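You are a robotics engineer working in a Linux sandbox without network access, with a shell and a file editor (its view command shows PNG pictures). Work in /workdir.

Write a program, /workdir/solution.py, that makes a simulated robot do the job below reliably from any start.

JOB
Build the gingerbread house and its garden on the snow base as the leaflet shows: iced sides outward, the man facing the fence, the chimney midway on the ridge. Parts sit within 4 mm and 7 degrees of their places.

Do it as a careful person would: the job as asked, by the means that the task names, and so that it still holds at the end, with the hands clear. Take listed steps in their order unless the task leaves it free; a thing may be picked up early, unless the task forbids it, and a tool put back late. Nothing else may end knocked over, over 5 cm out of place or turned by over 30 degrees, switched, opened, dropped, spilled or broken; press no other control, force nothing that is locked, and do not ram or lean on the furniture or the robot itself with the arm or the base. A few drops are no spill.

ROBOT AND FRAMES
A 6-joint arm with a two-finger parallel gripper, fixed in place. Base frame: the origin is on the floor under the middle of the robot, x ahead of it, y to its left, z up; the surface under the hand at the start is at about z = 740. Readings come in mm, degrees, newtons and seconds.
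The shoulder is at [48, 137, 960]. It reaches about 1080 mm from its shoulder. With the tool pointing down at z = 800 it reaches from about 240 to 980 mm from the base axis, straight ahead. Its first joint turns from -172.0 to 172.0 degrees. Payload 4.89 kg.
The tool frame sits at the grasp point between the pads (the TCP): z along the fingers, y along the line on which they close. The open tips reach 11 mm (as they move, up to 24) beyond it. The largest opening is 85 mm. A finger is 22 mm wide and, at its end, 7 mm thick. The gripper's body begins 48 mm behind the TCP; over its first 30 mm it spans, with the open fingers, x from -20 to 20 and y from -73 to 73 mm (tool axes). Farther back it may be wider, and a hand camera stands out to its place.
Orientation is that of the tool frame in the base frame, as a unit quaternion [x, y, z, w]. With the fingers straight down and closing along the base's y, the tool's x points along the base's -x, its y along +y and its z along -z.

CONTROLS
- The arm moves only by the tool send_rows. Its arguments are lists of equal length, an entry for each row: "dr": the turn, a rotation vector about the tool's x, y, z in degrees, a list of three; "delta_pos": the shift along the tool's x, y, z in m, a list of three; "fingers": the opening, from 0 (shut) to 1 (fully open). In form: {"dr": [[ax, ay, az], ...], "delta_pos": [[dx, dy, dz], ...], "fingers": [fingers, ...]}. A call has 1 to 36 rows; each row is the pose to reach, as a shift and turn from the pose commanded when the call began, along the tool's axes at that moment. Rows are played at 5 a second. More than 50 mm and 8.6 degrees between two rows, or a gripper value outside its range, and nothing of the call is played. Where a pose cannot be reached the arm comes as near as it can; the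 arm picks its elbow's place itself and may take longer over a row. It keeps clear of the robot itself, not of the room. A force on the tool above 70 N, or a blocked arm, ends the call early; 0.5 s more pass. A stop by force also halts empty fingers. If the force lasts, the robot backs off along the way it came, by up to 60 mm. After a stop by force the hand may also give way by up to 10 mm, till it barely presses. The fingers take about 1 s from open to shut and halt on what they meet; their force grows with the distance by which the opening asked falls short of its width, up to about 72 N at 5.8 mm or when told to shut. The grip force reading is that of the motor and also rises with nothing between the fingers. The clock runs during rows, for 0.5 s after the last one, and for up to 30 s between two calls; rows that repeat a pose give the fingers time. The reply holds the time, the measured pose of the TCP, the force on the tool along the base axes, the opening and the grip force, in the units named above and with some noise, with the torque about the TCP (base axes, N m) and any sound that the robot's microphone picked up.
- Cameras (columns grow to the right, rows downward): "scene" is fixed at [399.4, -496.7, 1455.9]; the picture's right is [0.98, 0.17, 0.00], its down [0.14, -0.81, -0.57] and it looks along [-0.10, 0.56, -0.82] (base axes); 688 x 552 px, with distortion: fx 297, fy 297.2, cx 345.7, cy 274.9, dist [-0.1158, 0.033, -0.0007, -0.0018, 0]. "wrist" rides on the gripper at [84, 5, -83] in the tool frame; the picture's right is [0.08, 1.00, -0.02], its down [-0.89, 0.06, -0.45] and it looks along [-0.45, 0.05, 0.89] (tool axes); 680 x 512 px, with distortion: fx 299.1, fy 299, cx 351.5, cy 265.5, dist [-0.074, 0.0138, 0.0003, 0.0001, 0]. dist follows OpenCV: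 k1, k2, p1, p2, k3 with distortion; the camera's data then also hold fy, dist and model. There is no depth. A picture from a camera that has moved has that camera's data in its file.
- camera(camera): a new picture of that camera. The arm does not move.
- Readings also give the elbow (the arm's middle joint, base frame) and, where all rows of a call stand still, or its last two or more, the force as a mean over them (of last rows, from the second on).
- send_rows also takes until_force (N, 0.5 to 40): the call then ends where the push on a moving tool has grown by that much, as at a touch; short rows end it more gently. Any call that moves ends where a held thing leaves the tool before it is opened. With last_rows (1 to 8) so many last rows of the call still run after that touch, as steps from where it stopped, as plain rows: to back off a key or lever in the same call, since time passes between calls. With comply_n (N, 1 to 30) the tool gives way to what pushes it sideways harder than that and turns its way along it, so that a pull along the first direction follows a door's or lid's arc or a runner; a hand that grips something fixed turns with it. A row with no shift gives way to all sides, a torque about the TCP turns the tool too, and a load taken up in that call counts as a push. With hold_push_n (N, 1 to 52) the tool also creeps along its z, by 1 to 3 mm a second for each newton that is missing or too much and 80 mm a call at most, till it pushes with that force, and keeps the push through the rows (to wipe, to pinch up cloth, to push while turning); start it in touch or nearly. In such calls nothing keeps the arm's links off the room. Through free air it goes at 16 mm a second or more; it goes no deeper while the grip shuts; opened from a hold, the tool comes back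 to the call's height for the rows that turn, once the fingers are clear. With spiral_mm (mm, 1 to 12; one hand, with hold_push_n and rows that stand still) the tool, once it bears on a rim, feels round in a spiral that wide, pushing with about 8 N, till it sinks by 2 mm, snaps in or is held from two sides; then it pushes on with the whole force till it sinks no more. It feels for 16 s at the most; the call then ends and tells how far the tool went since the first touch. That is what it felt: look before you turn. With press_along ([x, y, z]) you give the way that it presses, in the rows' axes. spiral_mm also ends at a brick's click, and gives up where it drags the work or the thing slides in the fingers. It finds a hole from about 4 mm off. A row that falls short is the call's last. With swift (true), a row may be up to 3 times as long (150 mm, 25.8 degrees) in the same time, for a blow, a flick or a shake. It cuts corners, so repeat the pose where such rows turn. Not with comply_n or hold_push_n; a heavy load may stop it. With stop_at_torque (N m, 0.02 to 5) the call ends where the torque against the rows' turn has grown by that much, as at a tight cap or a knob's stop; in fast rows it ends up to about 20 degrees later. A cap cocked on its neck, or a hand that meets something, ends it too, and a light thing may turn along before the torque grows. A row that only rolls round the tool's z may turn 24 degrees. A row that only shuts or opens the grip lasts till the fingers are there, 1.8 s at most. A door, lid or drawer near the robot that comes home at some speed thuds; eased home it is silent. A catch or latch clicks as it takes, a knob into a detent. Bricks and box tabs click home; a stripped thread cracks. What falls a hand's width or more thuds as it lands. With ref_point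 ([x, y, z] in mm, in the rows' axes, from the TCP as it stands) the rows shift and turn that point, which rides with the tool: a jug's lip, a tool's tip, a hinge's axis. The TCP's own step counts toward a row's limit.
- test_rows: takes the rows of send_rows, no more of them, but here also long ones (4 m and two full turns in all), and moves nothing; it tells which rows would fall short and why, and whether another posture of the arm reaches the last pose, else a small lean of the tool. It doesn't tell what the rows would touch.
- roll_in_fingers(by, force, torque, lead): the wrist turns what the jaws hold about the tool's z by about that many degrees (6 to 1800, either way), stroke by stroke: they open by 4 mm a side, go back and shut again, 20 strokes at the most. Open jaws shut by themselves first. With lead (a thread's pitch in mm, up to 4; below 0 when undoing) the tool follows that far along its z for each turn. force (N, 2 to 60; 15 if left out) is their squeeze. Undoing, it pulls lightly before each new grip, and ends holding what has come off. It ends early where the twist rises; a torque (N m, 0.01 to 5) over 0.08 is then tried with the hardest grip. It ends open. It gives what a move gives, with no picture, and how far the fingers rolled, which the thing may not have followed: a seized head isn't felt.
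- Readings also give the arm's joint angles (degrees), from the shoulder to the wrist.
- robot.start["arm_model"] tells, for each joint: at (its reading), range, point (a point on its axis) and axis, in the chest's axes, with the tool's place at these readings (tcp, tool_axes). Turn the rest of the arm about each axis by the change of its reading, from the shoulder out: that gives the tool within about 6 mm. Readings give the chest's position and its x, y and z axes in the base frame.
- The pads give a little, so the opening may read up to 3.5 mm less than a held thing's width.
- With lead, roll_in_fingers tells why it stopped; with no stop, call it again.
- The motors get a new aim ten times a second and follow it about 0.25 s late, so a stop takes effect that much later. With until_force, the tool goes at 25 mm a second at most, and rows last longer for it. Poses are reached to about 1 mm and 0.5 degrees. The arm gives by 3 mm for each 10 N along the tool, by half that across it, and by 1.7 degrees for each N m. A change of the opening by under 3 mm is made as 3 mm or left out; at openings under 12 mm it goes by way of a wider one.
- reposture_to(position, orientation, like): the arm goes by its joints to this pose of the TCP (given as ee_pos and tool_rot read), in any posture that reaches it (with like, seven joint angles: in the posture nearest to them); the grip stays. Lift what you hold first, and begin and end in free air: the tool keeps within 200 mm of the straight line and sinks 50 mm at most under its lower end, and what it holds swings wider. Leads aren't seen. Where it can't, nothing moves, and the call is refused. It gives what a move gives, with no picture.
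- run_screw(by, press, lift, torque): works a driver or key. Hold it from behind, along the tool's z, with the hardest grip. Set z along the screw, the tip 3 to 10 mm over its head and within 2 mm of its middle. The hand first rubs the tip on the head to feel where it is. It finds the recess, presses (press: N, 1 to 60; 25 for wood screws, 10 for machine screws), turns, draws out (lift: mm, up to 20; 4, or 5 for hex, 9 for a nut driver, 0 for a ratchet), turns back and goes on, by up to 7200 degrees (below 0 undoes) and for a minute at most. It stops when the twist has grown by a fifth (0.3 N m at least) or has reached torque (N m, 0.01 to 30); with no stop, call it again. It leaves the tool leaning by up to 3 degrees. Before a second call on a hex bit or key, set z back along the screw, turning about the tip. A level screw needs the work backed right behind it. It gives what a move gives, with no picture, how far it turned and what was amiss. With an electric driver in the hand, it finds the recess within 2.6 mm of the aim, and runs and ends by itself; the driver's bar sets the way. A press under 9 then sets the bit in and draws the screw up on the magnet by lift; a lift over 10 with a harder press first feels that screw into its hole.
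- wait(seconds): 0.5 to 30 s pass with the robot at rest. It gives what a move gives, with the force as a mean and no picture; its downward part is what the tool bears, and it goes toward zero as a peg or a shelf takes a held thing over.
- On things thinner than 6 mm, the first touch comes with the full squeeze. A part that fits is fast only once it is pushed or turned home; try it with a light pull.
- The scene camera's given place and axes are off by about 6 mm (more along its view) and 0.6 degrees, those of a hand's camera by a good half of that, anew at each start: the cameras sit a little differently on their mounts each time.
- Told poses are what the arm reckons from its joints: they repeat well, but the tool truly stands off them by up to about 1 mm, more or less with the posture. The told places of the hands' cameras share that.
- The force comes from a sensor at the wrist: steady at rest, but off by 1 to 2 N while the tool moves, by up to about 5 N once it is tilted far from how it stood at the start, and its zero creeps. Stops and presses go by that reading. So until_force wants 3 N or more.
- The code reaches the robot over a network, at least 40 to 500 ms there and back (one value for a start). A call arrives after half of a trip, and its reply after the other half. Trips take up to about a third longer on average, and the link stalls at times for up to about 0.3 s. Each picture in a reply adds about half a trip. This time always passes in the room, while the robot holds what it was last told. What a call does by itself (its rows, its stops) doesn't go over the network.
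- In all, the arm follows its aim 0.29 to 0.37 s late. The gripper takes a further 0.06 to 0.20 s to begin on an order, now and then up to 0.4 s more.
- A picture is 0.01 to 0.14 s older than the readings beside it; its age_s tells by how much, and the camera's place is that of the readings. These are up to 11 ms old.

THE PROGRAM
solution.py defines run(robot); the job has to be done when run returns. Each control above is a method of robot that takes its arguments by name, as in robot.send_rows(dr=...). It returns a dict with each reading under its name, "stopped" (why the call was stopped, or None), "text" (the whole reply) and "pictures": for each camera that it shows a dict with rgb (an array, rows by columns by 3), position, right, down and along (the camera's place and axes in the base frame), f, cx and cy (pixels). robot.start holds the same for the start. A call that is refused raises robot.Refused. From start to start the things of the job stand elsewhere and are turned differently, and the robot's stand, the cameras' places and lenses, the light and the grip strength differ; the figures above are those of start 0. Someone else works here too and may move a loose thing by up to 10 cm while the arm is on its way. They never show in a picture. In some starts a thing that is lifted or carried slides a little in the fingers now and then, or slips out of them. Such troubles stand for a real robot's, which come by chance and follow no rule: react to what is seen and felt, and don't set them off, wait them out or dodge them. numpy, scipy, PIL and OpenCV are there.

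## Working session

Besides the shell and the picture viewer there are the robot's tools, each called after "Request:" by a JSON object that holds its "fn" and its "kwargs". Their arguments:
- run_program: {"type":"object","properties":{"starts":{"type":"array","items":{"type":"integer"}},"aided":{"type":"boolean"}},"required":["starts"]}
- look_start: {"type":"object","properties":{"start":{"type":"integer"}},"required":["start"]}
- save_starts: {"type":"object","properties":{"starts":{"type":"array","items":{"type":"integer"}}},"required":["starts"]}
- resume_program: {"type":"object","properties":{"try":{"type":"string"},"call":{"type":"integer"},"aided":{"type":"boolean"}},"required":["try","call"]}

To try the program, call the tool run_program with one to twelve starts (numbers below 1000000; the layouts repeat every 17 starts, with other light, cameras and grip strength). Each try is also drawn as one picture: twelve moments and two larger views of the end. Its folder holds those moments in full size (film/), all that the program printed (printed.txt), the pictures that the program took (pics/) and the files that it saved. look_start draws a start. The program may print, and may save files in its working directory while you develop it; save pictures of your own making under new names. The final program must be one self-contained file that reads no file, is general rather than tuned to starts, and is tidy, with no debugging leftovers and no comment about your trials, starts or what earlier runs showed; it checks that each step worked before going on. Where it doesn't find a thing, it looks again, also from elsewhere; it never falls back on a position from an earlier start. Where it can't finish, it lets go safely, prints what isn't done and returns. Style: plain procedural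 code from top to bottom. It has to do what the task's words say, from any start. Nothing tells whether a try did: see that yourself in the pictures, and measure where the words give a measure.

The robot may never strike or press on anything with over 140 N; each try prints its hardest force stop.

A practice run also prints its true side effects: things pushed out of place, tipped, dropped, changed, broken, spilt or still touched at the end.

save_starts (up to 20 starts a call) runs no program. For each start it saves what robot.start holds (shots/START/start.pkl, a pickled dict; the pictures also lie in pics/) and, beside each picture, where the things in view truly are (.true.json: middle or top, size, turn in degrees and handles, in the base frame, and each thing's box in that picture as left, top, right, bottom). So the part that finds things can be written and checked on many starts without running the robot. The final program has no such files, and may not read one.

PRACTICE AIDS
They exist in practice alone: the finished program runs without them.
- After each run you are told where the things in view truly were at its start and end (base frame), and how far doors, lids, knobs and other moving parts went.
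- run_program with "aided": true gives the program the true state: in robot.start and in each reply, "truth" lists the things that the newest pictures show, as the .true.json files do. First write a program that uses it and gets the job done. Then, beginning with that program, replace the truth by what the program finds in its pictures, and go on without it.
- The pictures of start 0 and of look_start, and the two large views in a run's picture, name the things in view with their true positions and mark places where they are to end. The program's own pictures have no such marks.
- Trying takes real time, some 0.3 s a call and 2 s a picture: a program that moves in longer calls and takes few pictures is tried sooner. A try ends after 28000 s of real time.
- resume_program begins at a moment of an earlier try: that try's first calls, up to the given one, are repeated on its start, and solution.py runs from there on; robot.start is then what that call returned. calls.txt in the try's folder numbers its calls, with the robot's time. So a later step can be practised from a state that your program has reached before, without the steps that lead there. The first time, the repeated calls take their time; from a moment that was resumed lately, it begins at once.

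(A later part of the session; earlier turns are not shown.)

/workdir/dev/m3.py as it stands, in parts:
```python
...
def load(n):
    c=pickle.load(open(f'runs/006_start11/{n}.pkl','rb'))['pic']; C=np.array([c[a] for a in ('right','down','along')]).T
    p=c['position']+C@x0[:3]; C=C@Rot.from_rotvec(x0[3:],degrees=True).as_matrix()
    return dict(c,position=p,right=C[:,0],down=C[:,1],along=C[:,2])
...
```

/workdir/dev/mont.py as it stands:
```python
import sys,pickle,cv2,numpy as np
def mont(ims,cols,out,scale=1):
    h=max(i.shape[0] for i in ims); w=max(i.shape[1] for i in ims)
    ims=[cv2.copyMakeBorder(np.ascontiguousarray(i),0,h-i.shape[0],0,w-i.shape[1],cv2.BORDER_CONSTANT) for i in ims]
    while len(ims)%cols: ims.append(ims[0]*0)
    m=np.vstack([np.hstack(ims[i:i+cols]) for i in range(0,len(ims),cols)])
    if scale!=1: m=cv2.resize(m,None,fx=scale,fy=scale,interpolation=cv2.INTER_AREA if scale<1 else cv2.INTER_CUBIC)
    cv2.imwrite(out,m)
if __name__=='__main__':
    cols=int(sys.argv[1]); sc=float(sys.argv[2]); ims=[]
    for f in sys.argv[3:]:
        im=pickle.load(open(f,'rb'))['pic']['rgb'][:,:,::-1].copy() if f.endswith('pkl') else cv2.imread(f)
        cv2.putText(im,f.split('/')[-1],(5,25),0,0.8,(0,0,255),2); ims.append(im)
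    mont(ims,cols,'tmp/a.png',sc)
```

Request:
{"fn": "run_program", "kwargs": {"starts": [111,112,113,114,115,116,117,118,3], "aided": true}}

```text
start 111: the program ran to its end; ended at 55 s after 34 calls; force stops 0; side effects: none; picture: runs/008_start111/film.png
truly, at the start (base frame, mm): snow base middle [691.0, 259.0, 741.0], turned -78.0 degrees; window gable middle [831.0, 503.0, 792.0], turned 56.0 degrees; door gable middle [801.0, 523.0, 792.0], turned 56.0 degrees; side wall middle [772.0, 543.0, 769.0], turned 56.0 degrees; roof panel middle [604.0, 485.0, 743.0], turned -110.0 degrees; lower tree half middle [812.0, 16.0, 770.0], turned 92.0 degrees; upper tree half middle [814.0, -69.0, 769.0], turned -88.0 degrees; biscuit fence middle [740.0, 14.0, 757.0], turned 92.0 degrees; cake pop middle [882.0, -160.0, 740.0], turned 90.0 degrees; side wall middle [742.0, 563.0, 769.0], turned -124.0 degrees; roof panel middle [594.0, -129.0, 743.0], turned 103.0 degrees; lower tree half middle [776.0, 15.0, 770.0], turned 92.0 degrees; upper tree half middle [779.0, -70.0, 769.0], turned -88.0 degrees; biscuit fence middle [704.0, 12.0, 757.0], turned 92.0 degrees; cake pop middle [825.0, -186.0, 740.0], turned -152.0 degrees; gingerbread man middle [743.0, -71.0, 771.0], turned 92.0 degrees
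truly, at the end (base frame, mm): snow base middle [691.0, 259.0, 741.0], turned -78.0 degrees; window gable middle [831.0, 503.0, 792.0], turned 56.0 degrees; door gable middle [801.0, 523.0, 792.0], turned 56.0 degrees; side wall middle [772.0, 543.0, 769.0], turned 56.0 degrees; roof panel middle [604.0, 485.0, 743.0], turned -110.0 degrees; upper tree half middle [814.0, -69.0, 769.0], turned -88.0 degrees; biscuit fence middle [740.0, 14.0, 757.0], turned 92.0 degrees; side wall middle [742.0, 563.0, 769.0], turned -124.0 degrees; roof panel middle [594.0, -129.0, 743.0], turned 103.0 degrees; lower tree half middle [776.0, 15.0, 770.0], turned 92.0 degrees; upper tree half middle [779.0, -70.0, 769.0], turned -88.0 degrees; biscuit fence middle [704.0, 12.0, 757.0], turned 92.0 degrees; cake pop middle [825.0, -186.0, 740.0], turned -152.0 degrees; gingerbread man middle [743.0, -71.0, 771.0], turned 92.0 degrees; biscuit chimney middle [646.0, 670.0, 752.0], turned -145.0 degrees; yellow gumdrop middle [530.0, 246.0, 744.0], turned 38.0 degrees

start 112: the program ran to its end; ended at 53 s after 34 calls; force stops 0; side effects: none; picture: runs/008_start112/film.png
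truly, at the start (base frame, mm): snow base middle [522.0, 331.0, 744.0], turned -108.0 degrees; window gable middle [847.0, 530.0, 795.0], turned 82.0 degrees; door gable middle [811.0, 535.0, 795.0], turned 82.0 degrees; side wall middle [775.0, 540.0, 773.0], turned 82.0 degrees; roof panel middle [473.0, 601.0, 746.0], turned 64.0 degrees; lower tree half middle [824.0, 70.0, 774.0], turned 75.0 degrees; upper tree half middle [801.0, -12.0, 773.0], turned -105.0 degrees; biscuit fence middle [754.0, 90.0, 760.0], turned 75.0 degrees; cake pop middle [650.0, -130.0, 743.0], turned 53.0 degrees; side wall middle [739.0, 545.0, 773.0], turned 82.0 degrees; roof panel middle [594.0, 16.0, 746.0], turned -103.0 degrees; lower tree half middle [789.0, 80.0, 774.0], turned 75.0 degrees; upper tree half middle [766.0, -2.0, 773.0], turned -105.0 degrees; biscuit fence middle [720.0, 99.0, 760.0], turned 75.0 degrees; cake pop middle [425.0, 47.0, 743.0], turned 147.0 degrees; gingerbread man middle [732.0, 7.0, 774.0], turned 75.0 degrees
truly, at the end (base frame, mm): snow base middle [522.0, 331.0, 744.0], turned -108.0 degrees; window gable middle [847.0, 530.0, 795.0], turned 82.0 degrees; door gable middle [811.0, 535.0, 795.0], turned 82.0 degrees; side wall middle [775.0, 540.0, 773.0], turned 82.0 degrees; roof panel middle [473.0, 601.0, 746.0], turned 64.0 degrees; lower tree half middle [824.0, 70.0, 774.0], turned 75.0 degrees; upper tree half middle [801.0, -12.0, 773.0], turned -105.0 degrees; biscuit fence middle [754.0, 90.0, 760.0], turned 75.0 degrees; cake pop middle [650.0, -130.0, 743.0], turned 53.0 degrees; side wall middle [739.0, 545.0, 773.0], turned 82.0 degrees; roof panel middle [594.0, 16.0, 746.0], turned -103.0 degrees; lower tree half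 middle [789.0, 80.0, 774.0], turned 75.0 degrees; upper tree half middle [766.0, -2.0, 773.0], turned -105.0 degrees; biscuit fence middle [720.0, 99.0, 760.0], turned 75.0 degrees; cake pop middle [425.0, 47.0, 743.0], turned 147.0 degrees; gingerbread man middle [732.0, 7.0, 774.0], turned 75.0 degrees

start 113: the program ran to its end; ended at 61 s after 34 calls; force stops 0; side effects: none; picture: runs/008_start113/film.png
truly, at the start (base frame, mm): snow base middle [629.0, 275.0, 746.0], turned -81.0 degrees; window gable middle [749.0, 543.0, 801.0], turned 91.0 degrees; door gable middle [709.0, 542.0, 801.0], turned 91.0 degrees; side wall middle [670.0, 541.0, 777.0], turned 91.0 degrees; roof panel middle [475.0, 597.0, 748.0], turned 101.0 degrees; lower tree half middle [751.0, 65.0, 778.0], turned 96.0 degrees; upper tree half middle [761.0, -28.0, 777.0], turned -84.0 degrees; biscuit fence middle [673.0, 57.0, 763.0], turned 96.0 degrees; cake pop middle [890.0, -113.0, 744.0], turned -152.0 degrees; side wall middle [631.0, 540.0, 777.0], turned 91.0 degrees; roof panel middle [407.0, -17.0, 748.0], turned -5.0 degrees; lower tree half middle [712.0, 61.0, 778.0], turned 96.0 degrees; upper tree half middle [722.0, -32.0, 777.0], turned -84.0 degrees; biscuit fence middle [634.0, 53.0, 763.0], turned 96.0 degrees; cake pop middle [711.0, -171.0, 744.0], turned 170.0 degrees; gingerbread man middle [683.0, -36.0, 779.0], turned 96.0 degrees
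truly, at the end (base frame, mm): snow base middle [629.0, 275.0, 746.0], turned -81.0 degrees; window gable middle [749.0, 543.0, 801.0], turned 91.0 degrees; door gable middle [709.0, 542.0, 801.0], turned 91.0 degrees; side wall middle [670.0, 541.0, 777.0], turned 91.0 degrees; roof panel middle [475.0, 597.0, 748.0], turned 101.0 degrees; lower tree half middle [751.0, 65.0, 778.0], turned 96.0 degrees; biscuit fence middle [673.0, 57.0, 763.0], turned 96.0 degrees; side wall middle [631.0, 540.0, 777.0], turned 91.0 degrees; roof panel middle [407.0, -17.0, 748.0], turned -5.0 degrees; lower tree half middle [712.0, 61.0, 778.0], turned 96.0 degrees; biscuit fence middle [634.0, 53.0, 763.0], turned 96.0 degrees; biscuit chimney middle [396.0, 385.0, 758.0], turned -75.0 degrees; red gumdrop middle [526.0, -47.0, 749.0], turned -60.0 degrees; yellow gumdrop middle [440.0, -119.0, 749.0], turned 137.0 degrees; gingerbread leaflet middle [925.0, 312.0, 860.0], turned -86.0 degrees; figure rack middle [697.0, 12.0, 744.0], turned -84.0 degrees

start 114: the program ran to its end; ended at 52 s after 34 calls; force stops 0; side effects: none; picture: runs/008_start114/film.png
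truly, at the start (base frame, mm): snow base middle [762.0, 133.0, 740.0], turned -91.0 degrees; window gable middle [889.0, 421.0, 792.0], turned 86.0 degrees; door gable middle [852.0, 424.0, 792.0], turned 86.0 degrees; side wall middle [816.0, 426.0, 769.0], turned 86.0 degrees; roof panel middle [590.0, 347.0, 742.0], turned -118.0 degrees; lower tree half middle [838.0, -116.0, 770.0], turned -109.0 degrees; upper tree half middle [813.0, -198.0, 769.0], turned -107.0 degrees; biscuit fence middle [769.0, -95.0, 756.0], turned 73.0 degrees; cake pop middle [608.0, -167.0, 739.0], turned 155.0 degrees; side wall middle [780.0, 429.0, 769.0], turned 86.0 degrees; roof panel middle [549.0, 17.0, 742.0], turned 164.0 degrees; lower tree half middle [804.0, -105.0, 770.0], turned 73.0 degrees; upper tree half middle [779.0, -188.0, 769.0], turned -107.0 degrees; biscuit fence middle [734.0, -84.0, 756.0], turned 73.0 degrees; cake pop middle [728.0, -327.0, 739.0], turned 86.0 degrees; gingerbread man middle [744.0, -177.0, 771.0], turned 73.0 degrees
truly, at the end (base frame, mm): snow base middle [762.0, 133.0, 740.0], turned -91.0 degrees; window gable middle [889.0, 421.0, 792.0], turned 86.0 degrees; door gable middle [852.0, 424.0, 792.0], turned 86.0 degrees; side wall middle [816.0, 426.0, 769.0], turned 86.0 degrees; roof panel middle [590.0, 347.0, 742.0], turned -118.0 degrees; lower tree half middle [838.0, -116.0, 770.0], turned -109.0 degrees; upper tree half middle [813.0, -198.0, 769.0], turned -107.0 degrees; biscuit fence middle [769.0, -95.0, 756.0], turned 73.0 degrees; cake pop middle [608.0, -167.0, 739.0], turned 155.0 degrees; side wall middle [780.0, 429.0, 769.0], turned 86.0 degrees; roof panel middle [549.0, 17.0, 742.0], turned 164.0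 degrees; lower tree half middle [804.0, -105.0, 770.0], turned 73.0 degrees; upper tree half middle [779.0, -188.0, 769.0], turned -107.0 degrees; biscuit fence middle [734.0, -84.0, 756.0], turned 73.0 degrees; cake pop middle [728.0, -327.0, 739.0], turned 86.0 degrees; gingerbread man middle [744.0, -177.0, 771.0], turned 73.0 degrees

start 115: the program ran to its end; ended at 55 s after 34 calls; force stops 0; side effects: none; picture: runs/008_start115/film.png
truly, at the start (base frame, mm): snow base middle [726.0, 247.0, 747.0], turned -84.0 degrees; window gable middle [762.0, 477.0, 799.0], turned 81.0 degrees; door gable middle [798.0, 472.0, 799.0], turned 81.0 degrees; side wall middle [727.0, 482.0, 776.0], turned 81.0 degrees; roof panel middle [443.0, 415.0, 749.0], turned -35.0 degrees; lower tree half middle [780.0, 12.0, 777.0], turned 93.0 degrees; upper tree half middle [783.0, -74.0, 776.0], turned -87.0 degrees; biscuit fence middle [707.0, 8.0, 763.0], turned 93.0 degrees; cake pop middle [537.0, 144.0, 746.0], turned -89.0 degrees; side wall middle [691.0, 488.0, 776.0], turned 81.0 degrees; roof panel middle [549.0, -43.0, 749.0], turned -104.0 degrees; lower tree half middle [743.0, 10.0, 777.0], turned 93.0 degrees; upper tree half middle [747.0, -76.0, 776.0], turned -87.0 degrees; biscuit fence middle [671.0, 7.0, 763.0], turned 93.0 degrees; cake pop middle [884.0, -164.0, 746.0], turned -115.0 degrees; gingerbread man middle [711.0, -77.0, 778.0], turned 93.0 degrees
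truly, at the end (base frame, mm): snow base middle [726.0, 247.0, 747.0], turned -84.0 degrees; window gable middle [762.0, 477.0, 799.0], turned 81.0 degrees; door gable middle [798.0, 472.0, 799.0], turned 81.0 degrees; side wall middle [727.0, 482.0, 776.0], turned 81.0 degrees; roof panel middle [443.0, 415.0, 749.0], turned -35.0 degrees; lower tree half middle [780.0, 12.0, 777.0], turned 93.0 degrees; upper tree half middle [783.0, -74.0, 776.0], turned -87.0 degrees; biscuit fence middle [707.0, 8.0, 763.0], turned 93.0 degrees; cake pop middle [537.0, 144.0, 746.0], turned -89.0 degrees; side wall middle [691.0, 488.0, 776.0], turned 81.0 degrees; roof panel middle [549.0, -43.0, 749.0], turned -104.0 degrees; lower tree half middle [743.0, 10.0, 777.0], turned 93.0 degrees; upper tree half middle [747.0, -76.0, 776.0], turned -87.0 degrees; biscuit fence middle [671.0, 7.0, 763.0], turned 93.0 degrees; cake pop middle [884.0, -164.0, 746.0], turned -115.0 degrees; gingerbread man middle [711.0, -77.0, 778.0], turned 93.0 degrees

start 116: the program ran to its end; ended at 65 s after 34 calls; force stops 0; side effects: none; picture: runs/008_start116/film.png
truly, at the start (base frame, mm): snow base middle [641.0, 232.0, 742.0], turned -96.0 degrees; window gable middle [773.0, 482.0, 792.0], turned 89.0 degrees; door gable middle [808.0, 482.0, 792.0], turned 89.0 degrees; side wall middle [738.0, 483.0, 770.0], turned 89.0 degrees; roof panel middle [503.0, 500.0, 744.0], turned -162.0 degrees; lower tree half middle [762.0, -7.0, 770.0], turned 88.0 degrees; upper tree half middle [759.0, -90.0, 770.0], turned -92.0 degrees; biscuit fence middle [692.0, -4.0, 758.0], turned 88.0 degrees; cake pop middle [659.0, -256.0, 741.0], turned -6.0 degrees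; side wall middle [703.0, 484.0, 770.0], turned 89.0 degrees; roof panel middle [556.0, -58.0, 744.0], turned -102.0 degrees; lower tree half middle [727.0, -6.0, 770.0], turned 88.0 degrees; upper tree half middle [724.0, -89.0, 770.0], turned -92.0 degrees; biscuit fence middle [656.0, -3.0, 758.0], turned 88.0 degrees; cake pop middle [602.0, -190.0, 741.0], turned -61.0 degrees; gingerbread man middle [689.0, -88.0, 771.0], turned 88.0 degrees
truly, at the end (base frame, mm): snow base middle [641.0, 232.0, 742.0], turned -96.0 degrees; window gable middle [773.0, 482.0, 792.0], turned 89.0 degrees; door gable middle [808.0, 482.0, 792.0], turned 89.0 degrees; side wall middle [738.0, 483.0, 770.0], turned 89.0 degrees; roof panel middle [503.0, 500.0, 744.0], turned -162.0 degrees; lower tree half middle [762.0, -7.0, 770.0], turned 88.0 degrees; upper tree half middle [759.0, -90.0, 770.0], turned -92.0 degrees; biscuit fence middle [692.0, -4.0, 758.0], turned 88.0 degrees; cake pop middle [659.0, -256.0, 741.0], turned -6.0 degrees; side wall middle [703.0, 484.0, 770.0], turned 89.0 degrees; roof panel middle [556.0, -58.0, 744.0], turned -102.0 degrees; lower tree half middle [727.0, -6.0, 770.0], turned 88.0 degrees; upper tree half middle [724.0, -89.0, 770.0], turned -92.0 degrees; biscuit fence middle [656.0, -3.0, 758.0], turned 88.0 degrees; cake pop middle [602.0, -190.0, 741.0], turned -61.0 degrees; gingerbread man middle [689.0, -88.0, 771.0], turned 88.0 degrees

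start 117: the program ran to its end; ended at 53 s after 34 calls; force stops 0; side effects: none; picture: runs/008_start117/film.png
truly, at the start (base frame, mm): snow base middle [729.0, 337.0, 754.0], turned -74.0 degrees; window gable middle [790.0, 606.0, 811.0], turned 93.0 degrees; door gable middle [830.0, 608.0, 811.0], turned 93.0 degrees; side wall middle [749.0, 604.0, 786.0], turned 93.0 degrees; roof panel middle [611.0, 593.0, 756.0], turned -99.0 degrees; lower tree half middle [868.0, 119.0, 787.0], turned -84.0 degrees; upper tree half middle [875.0, 24.0, 786.0], turned -86.0 degrees; biscuit fence middle [788.0, 113.0, 772.0], turned 94.0 degrees; cake pop middle [712.0, -77.0, 753.0], turned 67.0 degrees; side wall middle [709.0, 601.0, 786.0], turned 93.0 degrees; roof panel middle [504.0, 72.0, 756.0], turned 28.0 degrees; lower tree half middle [828.0, 116.0, 787.0], turned 94.0 degrees; upper tree half middle [835.0, 21.0, 786.0], turned -86.0 degrees; biscuit fence middle [748.0, 110.0, 772.0], turned 94.0 degrees; cake pop middle [654.0, -22.0, 753.0], turned 101.0 degrees; gingerbread man middle [795.0, 18.0, 788.0], turned 94.0 degrees
truly, at the end (base frame, mm): snow base middle [729.0, 337.0, 754.0], turned -74.0 degrees; window gable middle [790.0, 606.0, 811.0], turned 93.0 degrees; door gable middle [830.0, 608.0, 811.0], turned 93.0 degrees; side wall middle [749.0, 604.0, 786.0], turned 93.0 degrees; roof panel middle [611.0, 593.0, 756.0], turned -99.0 degrees; lower tree half middle [868.0, 119.0, 787.0], turned -84.0 degrees; upper tree half middle [875.0, 24.0, 786.0], turned -86.0 degrees; biscuit fence middle [788.0, 113.0, 772.0], turned 94.0 degrees; cake pop middle [712.0, -77.0, 753.0], turned 67.0 degrees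; side wall middle [709.0, 601.0, 786.0], turned 93.0 degrees; roof panel middle [504.0, 72.0, 756.0], turned 28.0 degrees; lower tree half middle [828.0, 116.0, 787.0], turned 94.0 degrees; upper tree half middle [835.0, 21.0, 786.0], turned -86.0 degrees; biscuit fence middle [748.0, 110.0, 772.0], turned 94.0 degrees; cake pop middle [654.0, -22.0, 753.0], turned 101.0 degrees; gingerbread man middle [795.0, 18.0, 788.0], turned 94.0 degrees

start 118: the program ran to its end; ended at 59 s after 34 calls; force stops 0; side effects: none; picture: runs/008_start118/film.png
truly, at the start (base frame, mm): snow base middle [757.0, -156.0, 754.0], turned -92.0 degrees; window gable middle [793.0, 97.0, 809.0], turned 93.0 degrees; door gable middle [832.0, 100.0, 809.0], turned 93.0 degrees; side wall middle [754.0, 95.0, 784.0], turned 93.0 degrees; roof panel middle [620.0, 195.0, 756.0], turned -96.0 degrees; lower tree half middle [842.0, -371.0, 785.0], turned 89.0 degrees; upper tree half middle [840.0, -463.0, 784.0], turned -91.0 degrees; biscuit fence middle [764.0, -369.0, 771.0], turned 89.0 degrees; cake pop middle [393.0, -339.0, 752.0], turned -31.0 degrees; side wall middle [715.0, 93.0, 784.0], turned 93.0 degrees; roof panel middle [603.0, -389.0, 756.0], turned -171.0 degrees; lower tree half middle [803.0, -370.0, 785.0], turned 89.0 degrees; upper tree half middle [801.0, -463.0, 784.0], turned -91.0 degrees; biscuit fence middle [725.0, -368.0, 771.0], turned 89.0 degrees; cake pop middle [942.0, -382.0, 752.0], turned -79.0 degrees; gingerbread man middle [762.0, -462.0, 787.0], turned 89.0 degrees
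truly, at the end (base frame, mm): snow base middle [757.0, -156.0, 754.0], turned -92.0 degrees; window gable middle [793.0, 97.0, 809.0], turned 93.0 degrees; door gable middle [832.0, 100.0, 809.0], turned 93.0 degrees; roof panel middle [620.0, 195.0, 756.0], turned -96.0 degrees; lower tree half middle [842.0, -371.0, 785.0], turned 89.0 degrees; upper tree half middle [840.0, -463.0, 784.0], turned -91.0 degrees; biscuit fence middle [764.0, -369.0, 771.0], turned 89.0 degrees; cake pop middle [393.0, -339.0, 752.0], turned -31.0 degrees; side wall middle [715.0, 93.0, 784.0], turned 93.0 degrees; roof panel middle [603.0, -389.0, 756.0], turned -171.0 degrees; lower tree half middle [803.0, -370.0, 785.0], turned 89.0 degrees; upper tree half middle [801.0, -463.0, 784.0], turned -91.0 degrees; biscuit fence middle [725.0, -368.0, 771.0], turned 89.0 degrees; cake pop middle [942.0, -382.0, 752.0], turned -79.0 degrees; gingerbread man middle [762.0, -462.0, 787.0], turned 89.0 degrees; biscuit chimney middle [850.0, 202.0, 766.0], turned -29.0 degrees

start 3: the program ran to its end; ended at 59 s after 34 calls; force stops 0; side effects: none; picture: runs/008_start3/film.png
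truly, at the start (base frame, mm): snow base middle [635.0, 328.0, 749.0], turned -52.0 degrees; window gable middle [587.0, 611.0, 801.0], turned 142.0 degrees; door gable middle [565.0, 582.0, 801.0], turned 142.0 degrees; side wall middle [543.0, 554.0, 778.0], turned 142.0 degrees; roof panel middle [383.0, 448.0, 751.0], turned -75.0 degrees; lower tree half middle [874.0, 244.0, 779.0], turned 130.0 degrees; upper tree half middle [927.0, 176.0, 778.0], turned -52.0 degrees; biscuit fence middle [817.0, 199.0, 765.0], turned 128.0 degrees; cake pop middle [707.0, -60.0, 748.0], turned 79.0 degrees; side wall middle [520.0, 525.0, 778.0], turned 142.0 degrees; roof panel middle [735.0, 104.0, 751.0], turned -42.0 degrees; lower tree half middle [846.0, 222.0, 779.0], turned 128.0 degrees; upper tree half middle [899.0, 154.0, 778.0], turned -52.0 degrees; biscuit fence middle [789.0, 177.0, 765.0], turned 128.0 degrees; cake pop middle [833.0, 14.0, 748.0], turned -32.0 degrees; gingerbread man middle [870.0, 132.0, 779.0], turned 128.0 degrees
truly, at the end (base frame, mm): snow base middle [635.0, 328.0, 749.0], turned -52.0 degrees; window gable middle [587.0, 611.0, 801.0], turned 142.0 degrees; door gable middle [565.0, 582.0, 801.0], turned 142.0 degrees; side wall middle [543.0, 554.0, 778.0], turned 142.0 degrees; roof panel middle [383.0, 448.0, 751.0], turned -75.0 degrees; lower tree half middle [874.0, 244.0, 779.0], turned 130.0 degrees; upper tree half middle [927.0, 176.0, 778.0], turned -52.0 degrees; biscuit fence middle [817.0, 199.0, 765.0], turned 128.0 degrees; cake pop middle [707.0, -60.0, 748.0], turned 79.0 degrees; side wall middle [520.0, 525.0, 778.0], turned 142.0 degrees; roof panel middle [735.0, 104.0, 751.0], turned -42.0 degrees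; lower tree half middle [846.0, 222.0, 779.0], turned 128.0 degrees; upper tree half middle [899.0, 154.0, 778.0], turned -52.0 degrees; biscuit fence middle [789.0, 177.0, 765.0], turned 128.0 degrees; cake pop middle [833.0, 14.0, 748.0], turned -32.0 degrees; gingerbread man middle [870.0, 132.0, 779.0], turned 128.0 degrees
```

```bash
cd /workdir && cat runs/00[78]*/printed.txt | head
python3 -c "
import pickle,glob,numpy as np
for f in sorted(glob.glob('runs/00[78]*/survey.pkl')):
    d=pickle.load(open(f,'rb')); T={}
    for v in d['views']:
        for t in v['truth']: T[(t['name'],tuple(t['centre']))]=t
    s=d['start']['truth'][0]['size'][0]/288
    print(f[5:17],round(s,3),len(T),[(n[:8],[int(a) for a in c],np.round(np.array(t['size'])/s,1).tolist(),t['yaw'],t['tilt']) for (n,c),t in T.items() if any(k in n for k in ('leaf','rack','chim')) or ('pop' in n and t['tilt']!=81) or 'gum' in n][:4])
"
```

```text
007_start102 0.924 16 []
007_start103 0.938 16 []
007_start104 1.049 16 []
007_start105 1.0 16 []
007_start106 1.042 16 [('cake pop', [870, -148, 751], [22.1, 22.1, 66.2], 18.0, 98)]
007_start107 1.056 16 [('cake pop', [810, 23, 757], [21.8, 21.8, 66.3], 63.0, 100)]
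007_start108 1.017 16 []
007_start109 0.993 16 []
007_start110 1.035 16 []
008_start111 0.941 16 []
008_start112 0.948 16 []
008_start113 1.035 16 []
008_start114 0.958 16 []
008_start115 0.955 16 []
008_start116 0.924 16 []
008_start117 1.059 16 []
008_start118 1.031 16 []
008_start3/s 0.955 16 []
```

```bash
cd /workdir && cat > dev/data.py <<'EOF'
import pickle,glob,numpy as np,cv2,sys
sys.path.insert(0,'/workdir'); sys.path.insert(0,'/workdir/dev')
from mont import mont
def surveys(sel=None):
    for f in sorted(glob.glob('/workdir/runs/*/survey.pkl')):
        n=int(f.split('start')[1].split('/')[0])
        if sel and n not in sel: continue
        yield n,pickle.load(open(f,'rb'))
EOF
python3 -c "
import sys; sys.path.insert(0,'dev')
from data import *
for n,d in surveys([107]):
    mont([v['pic']['rgb'][::-1,::-1,::-1] for v in d['views']],6,'tmp/a.png',0.48)
"
```

```text
(no output)
```

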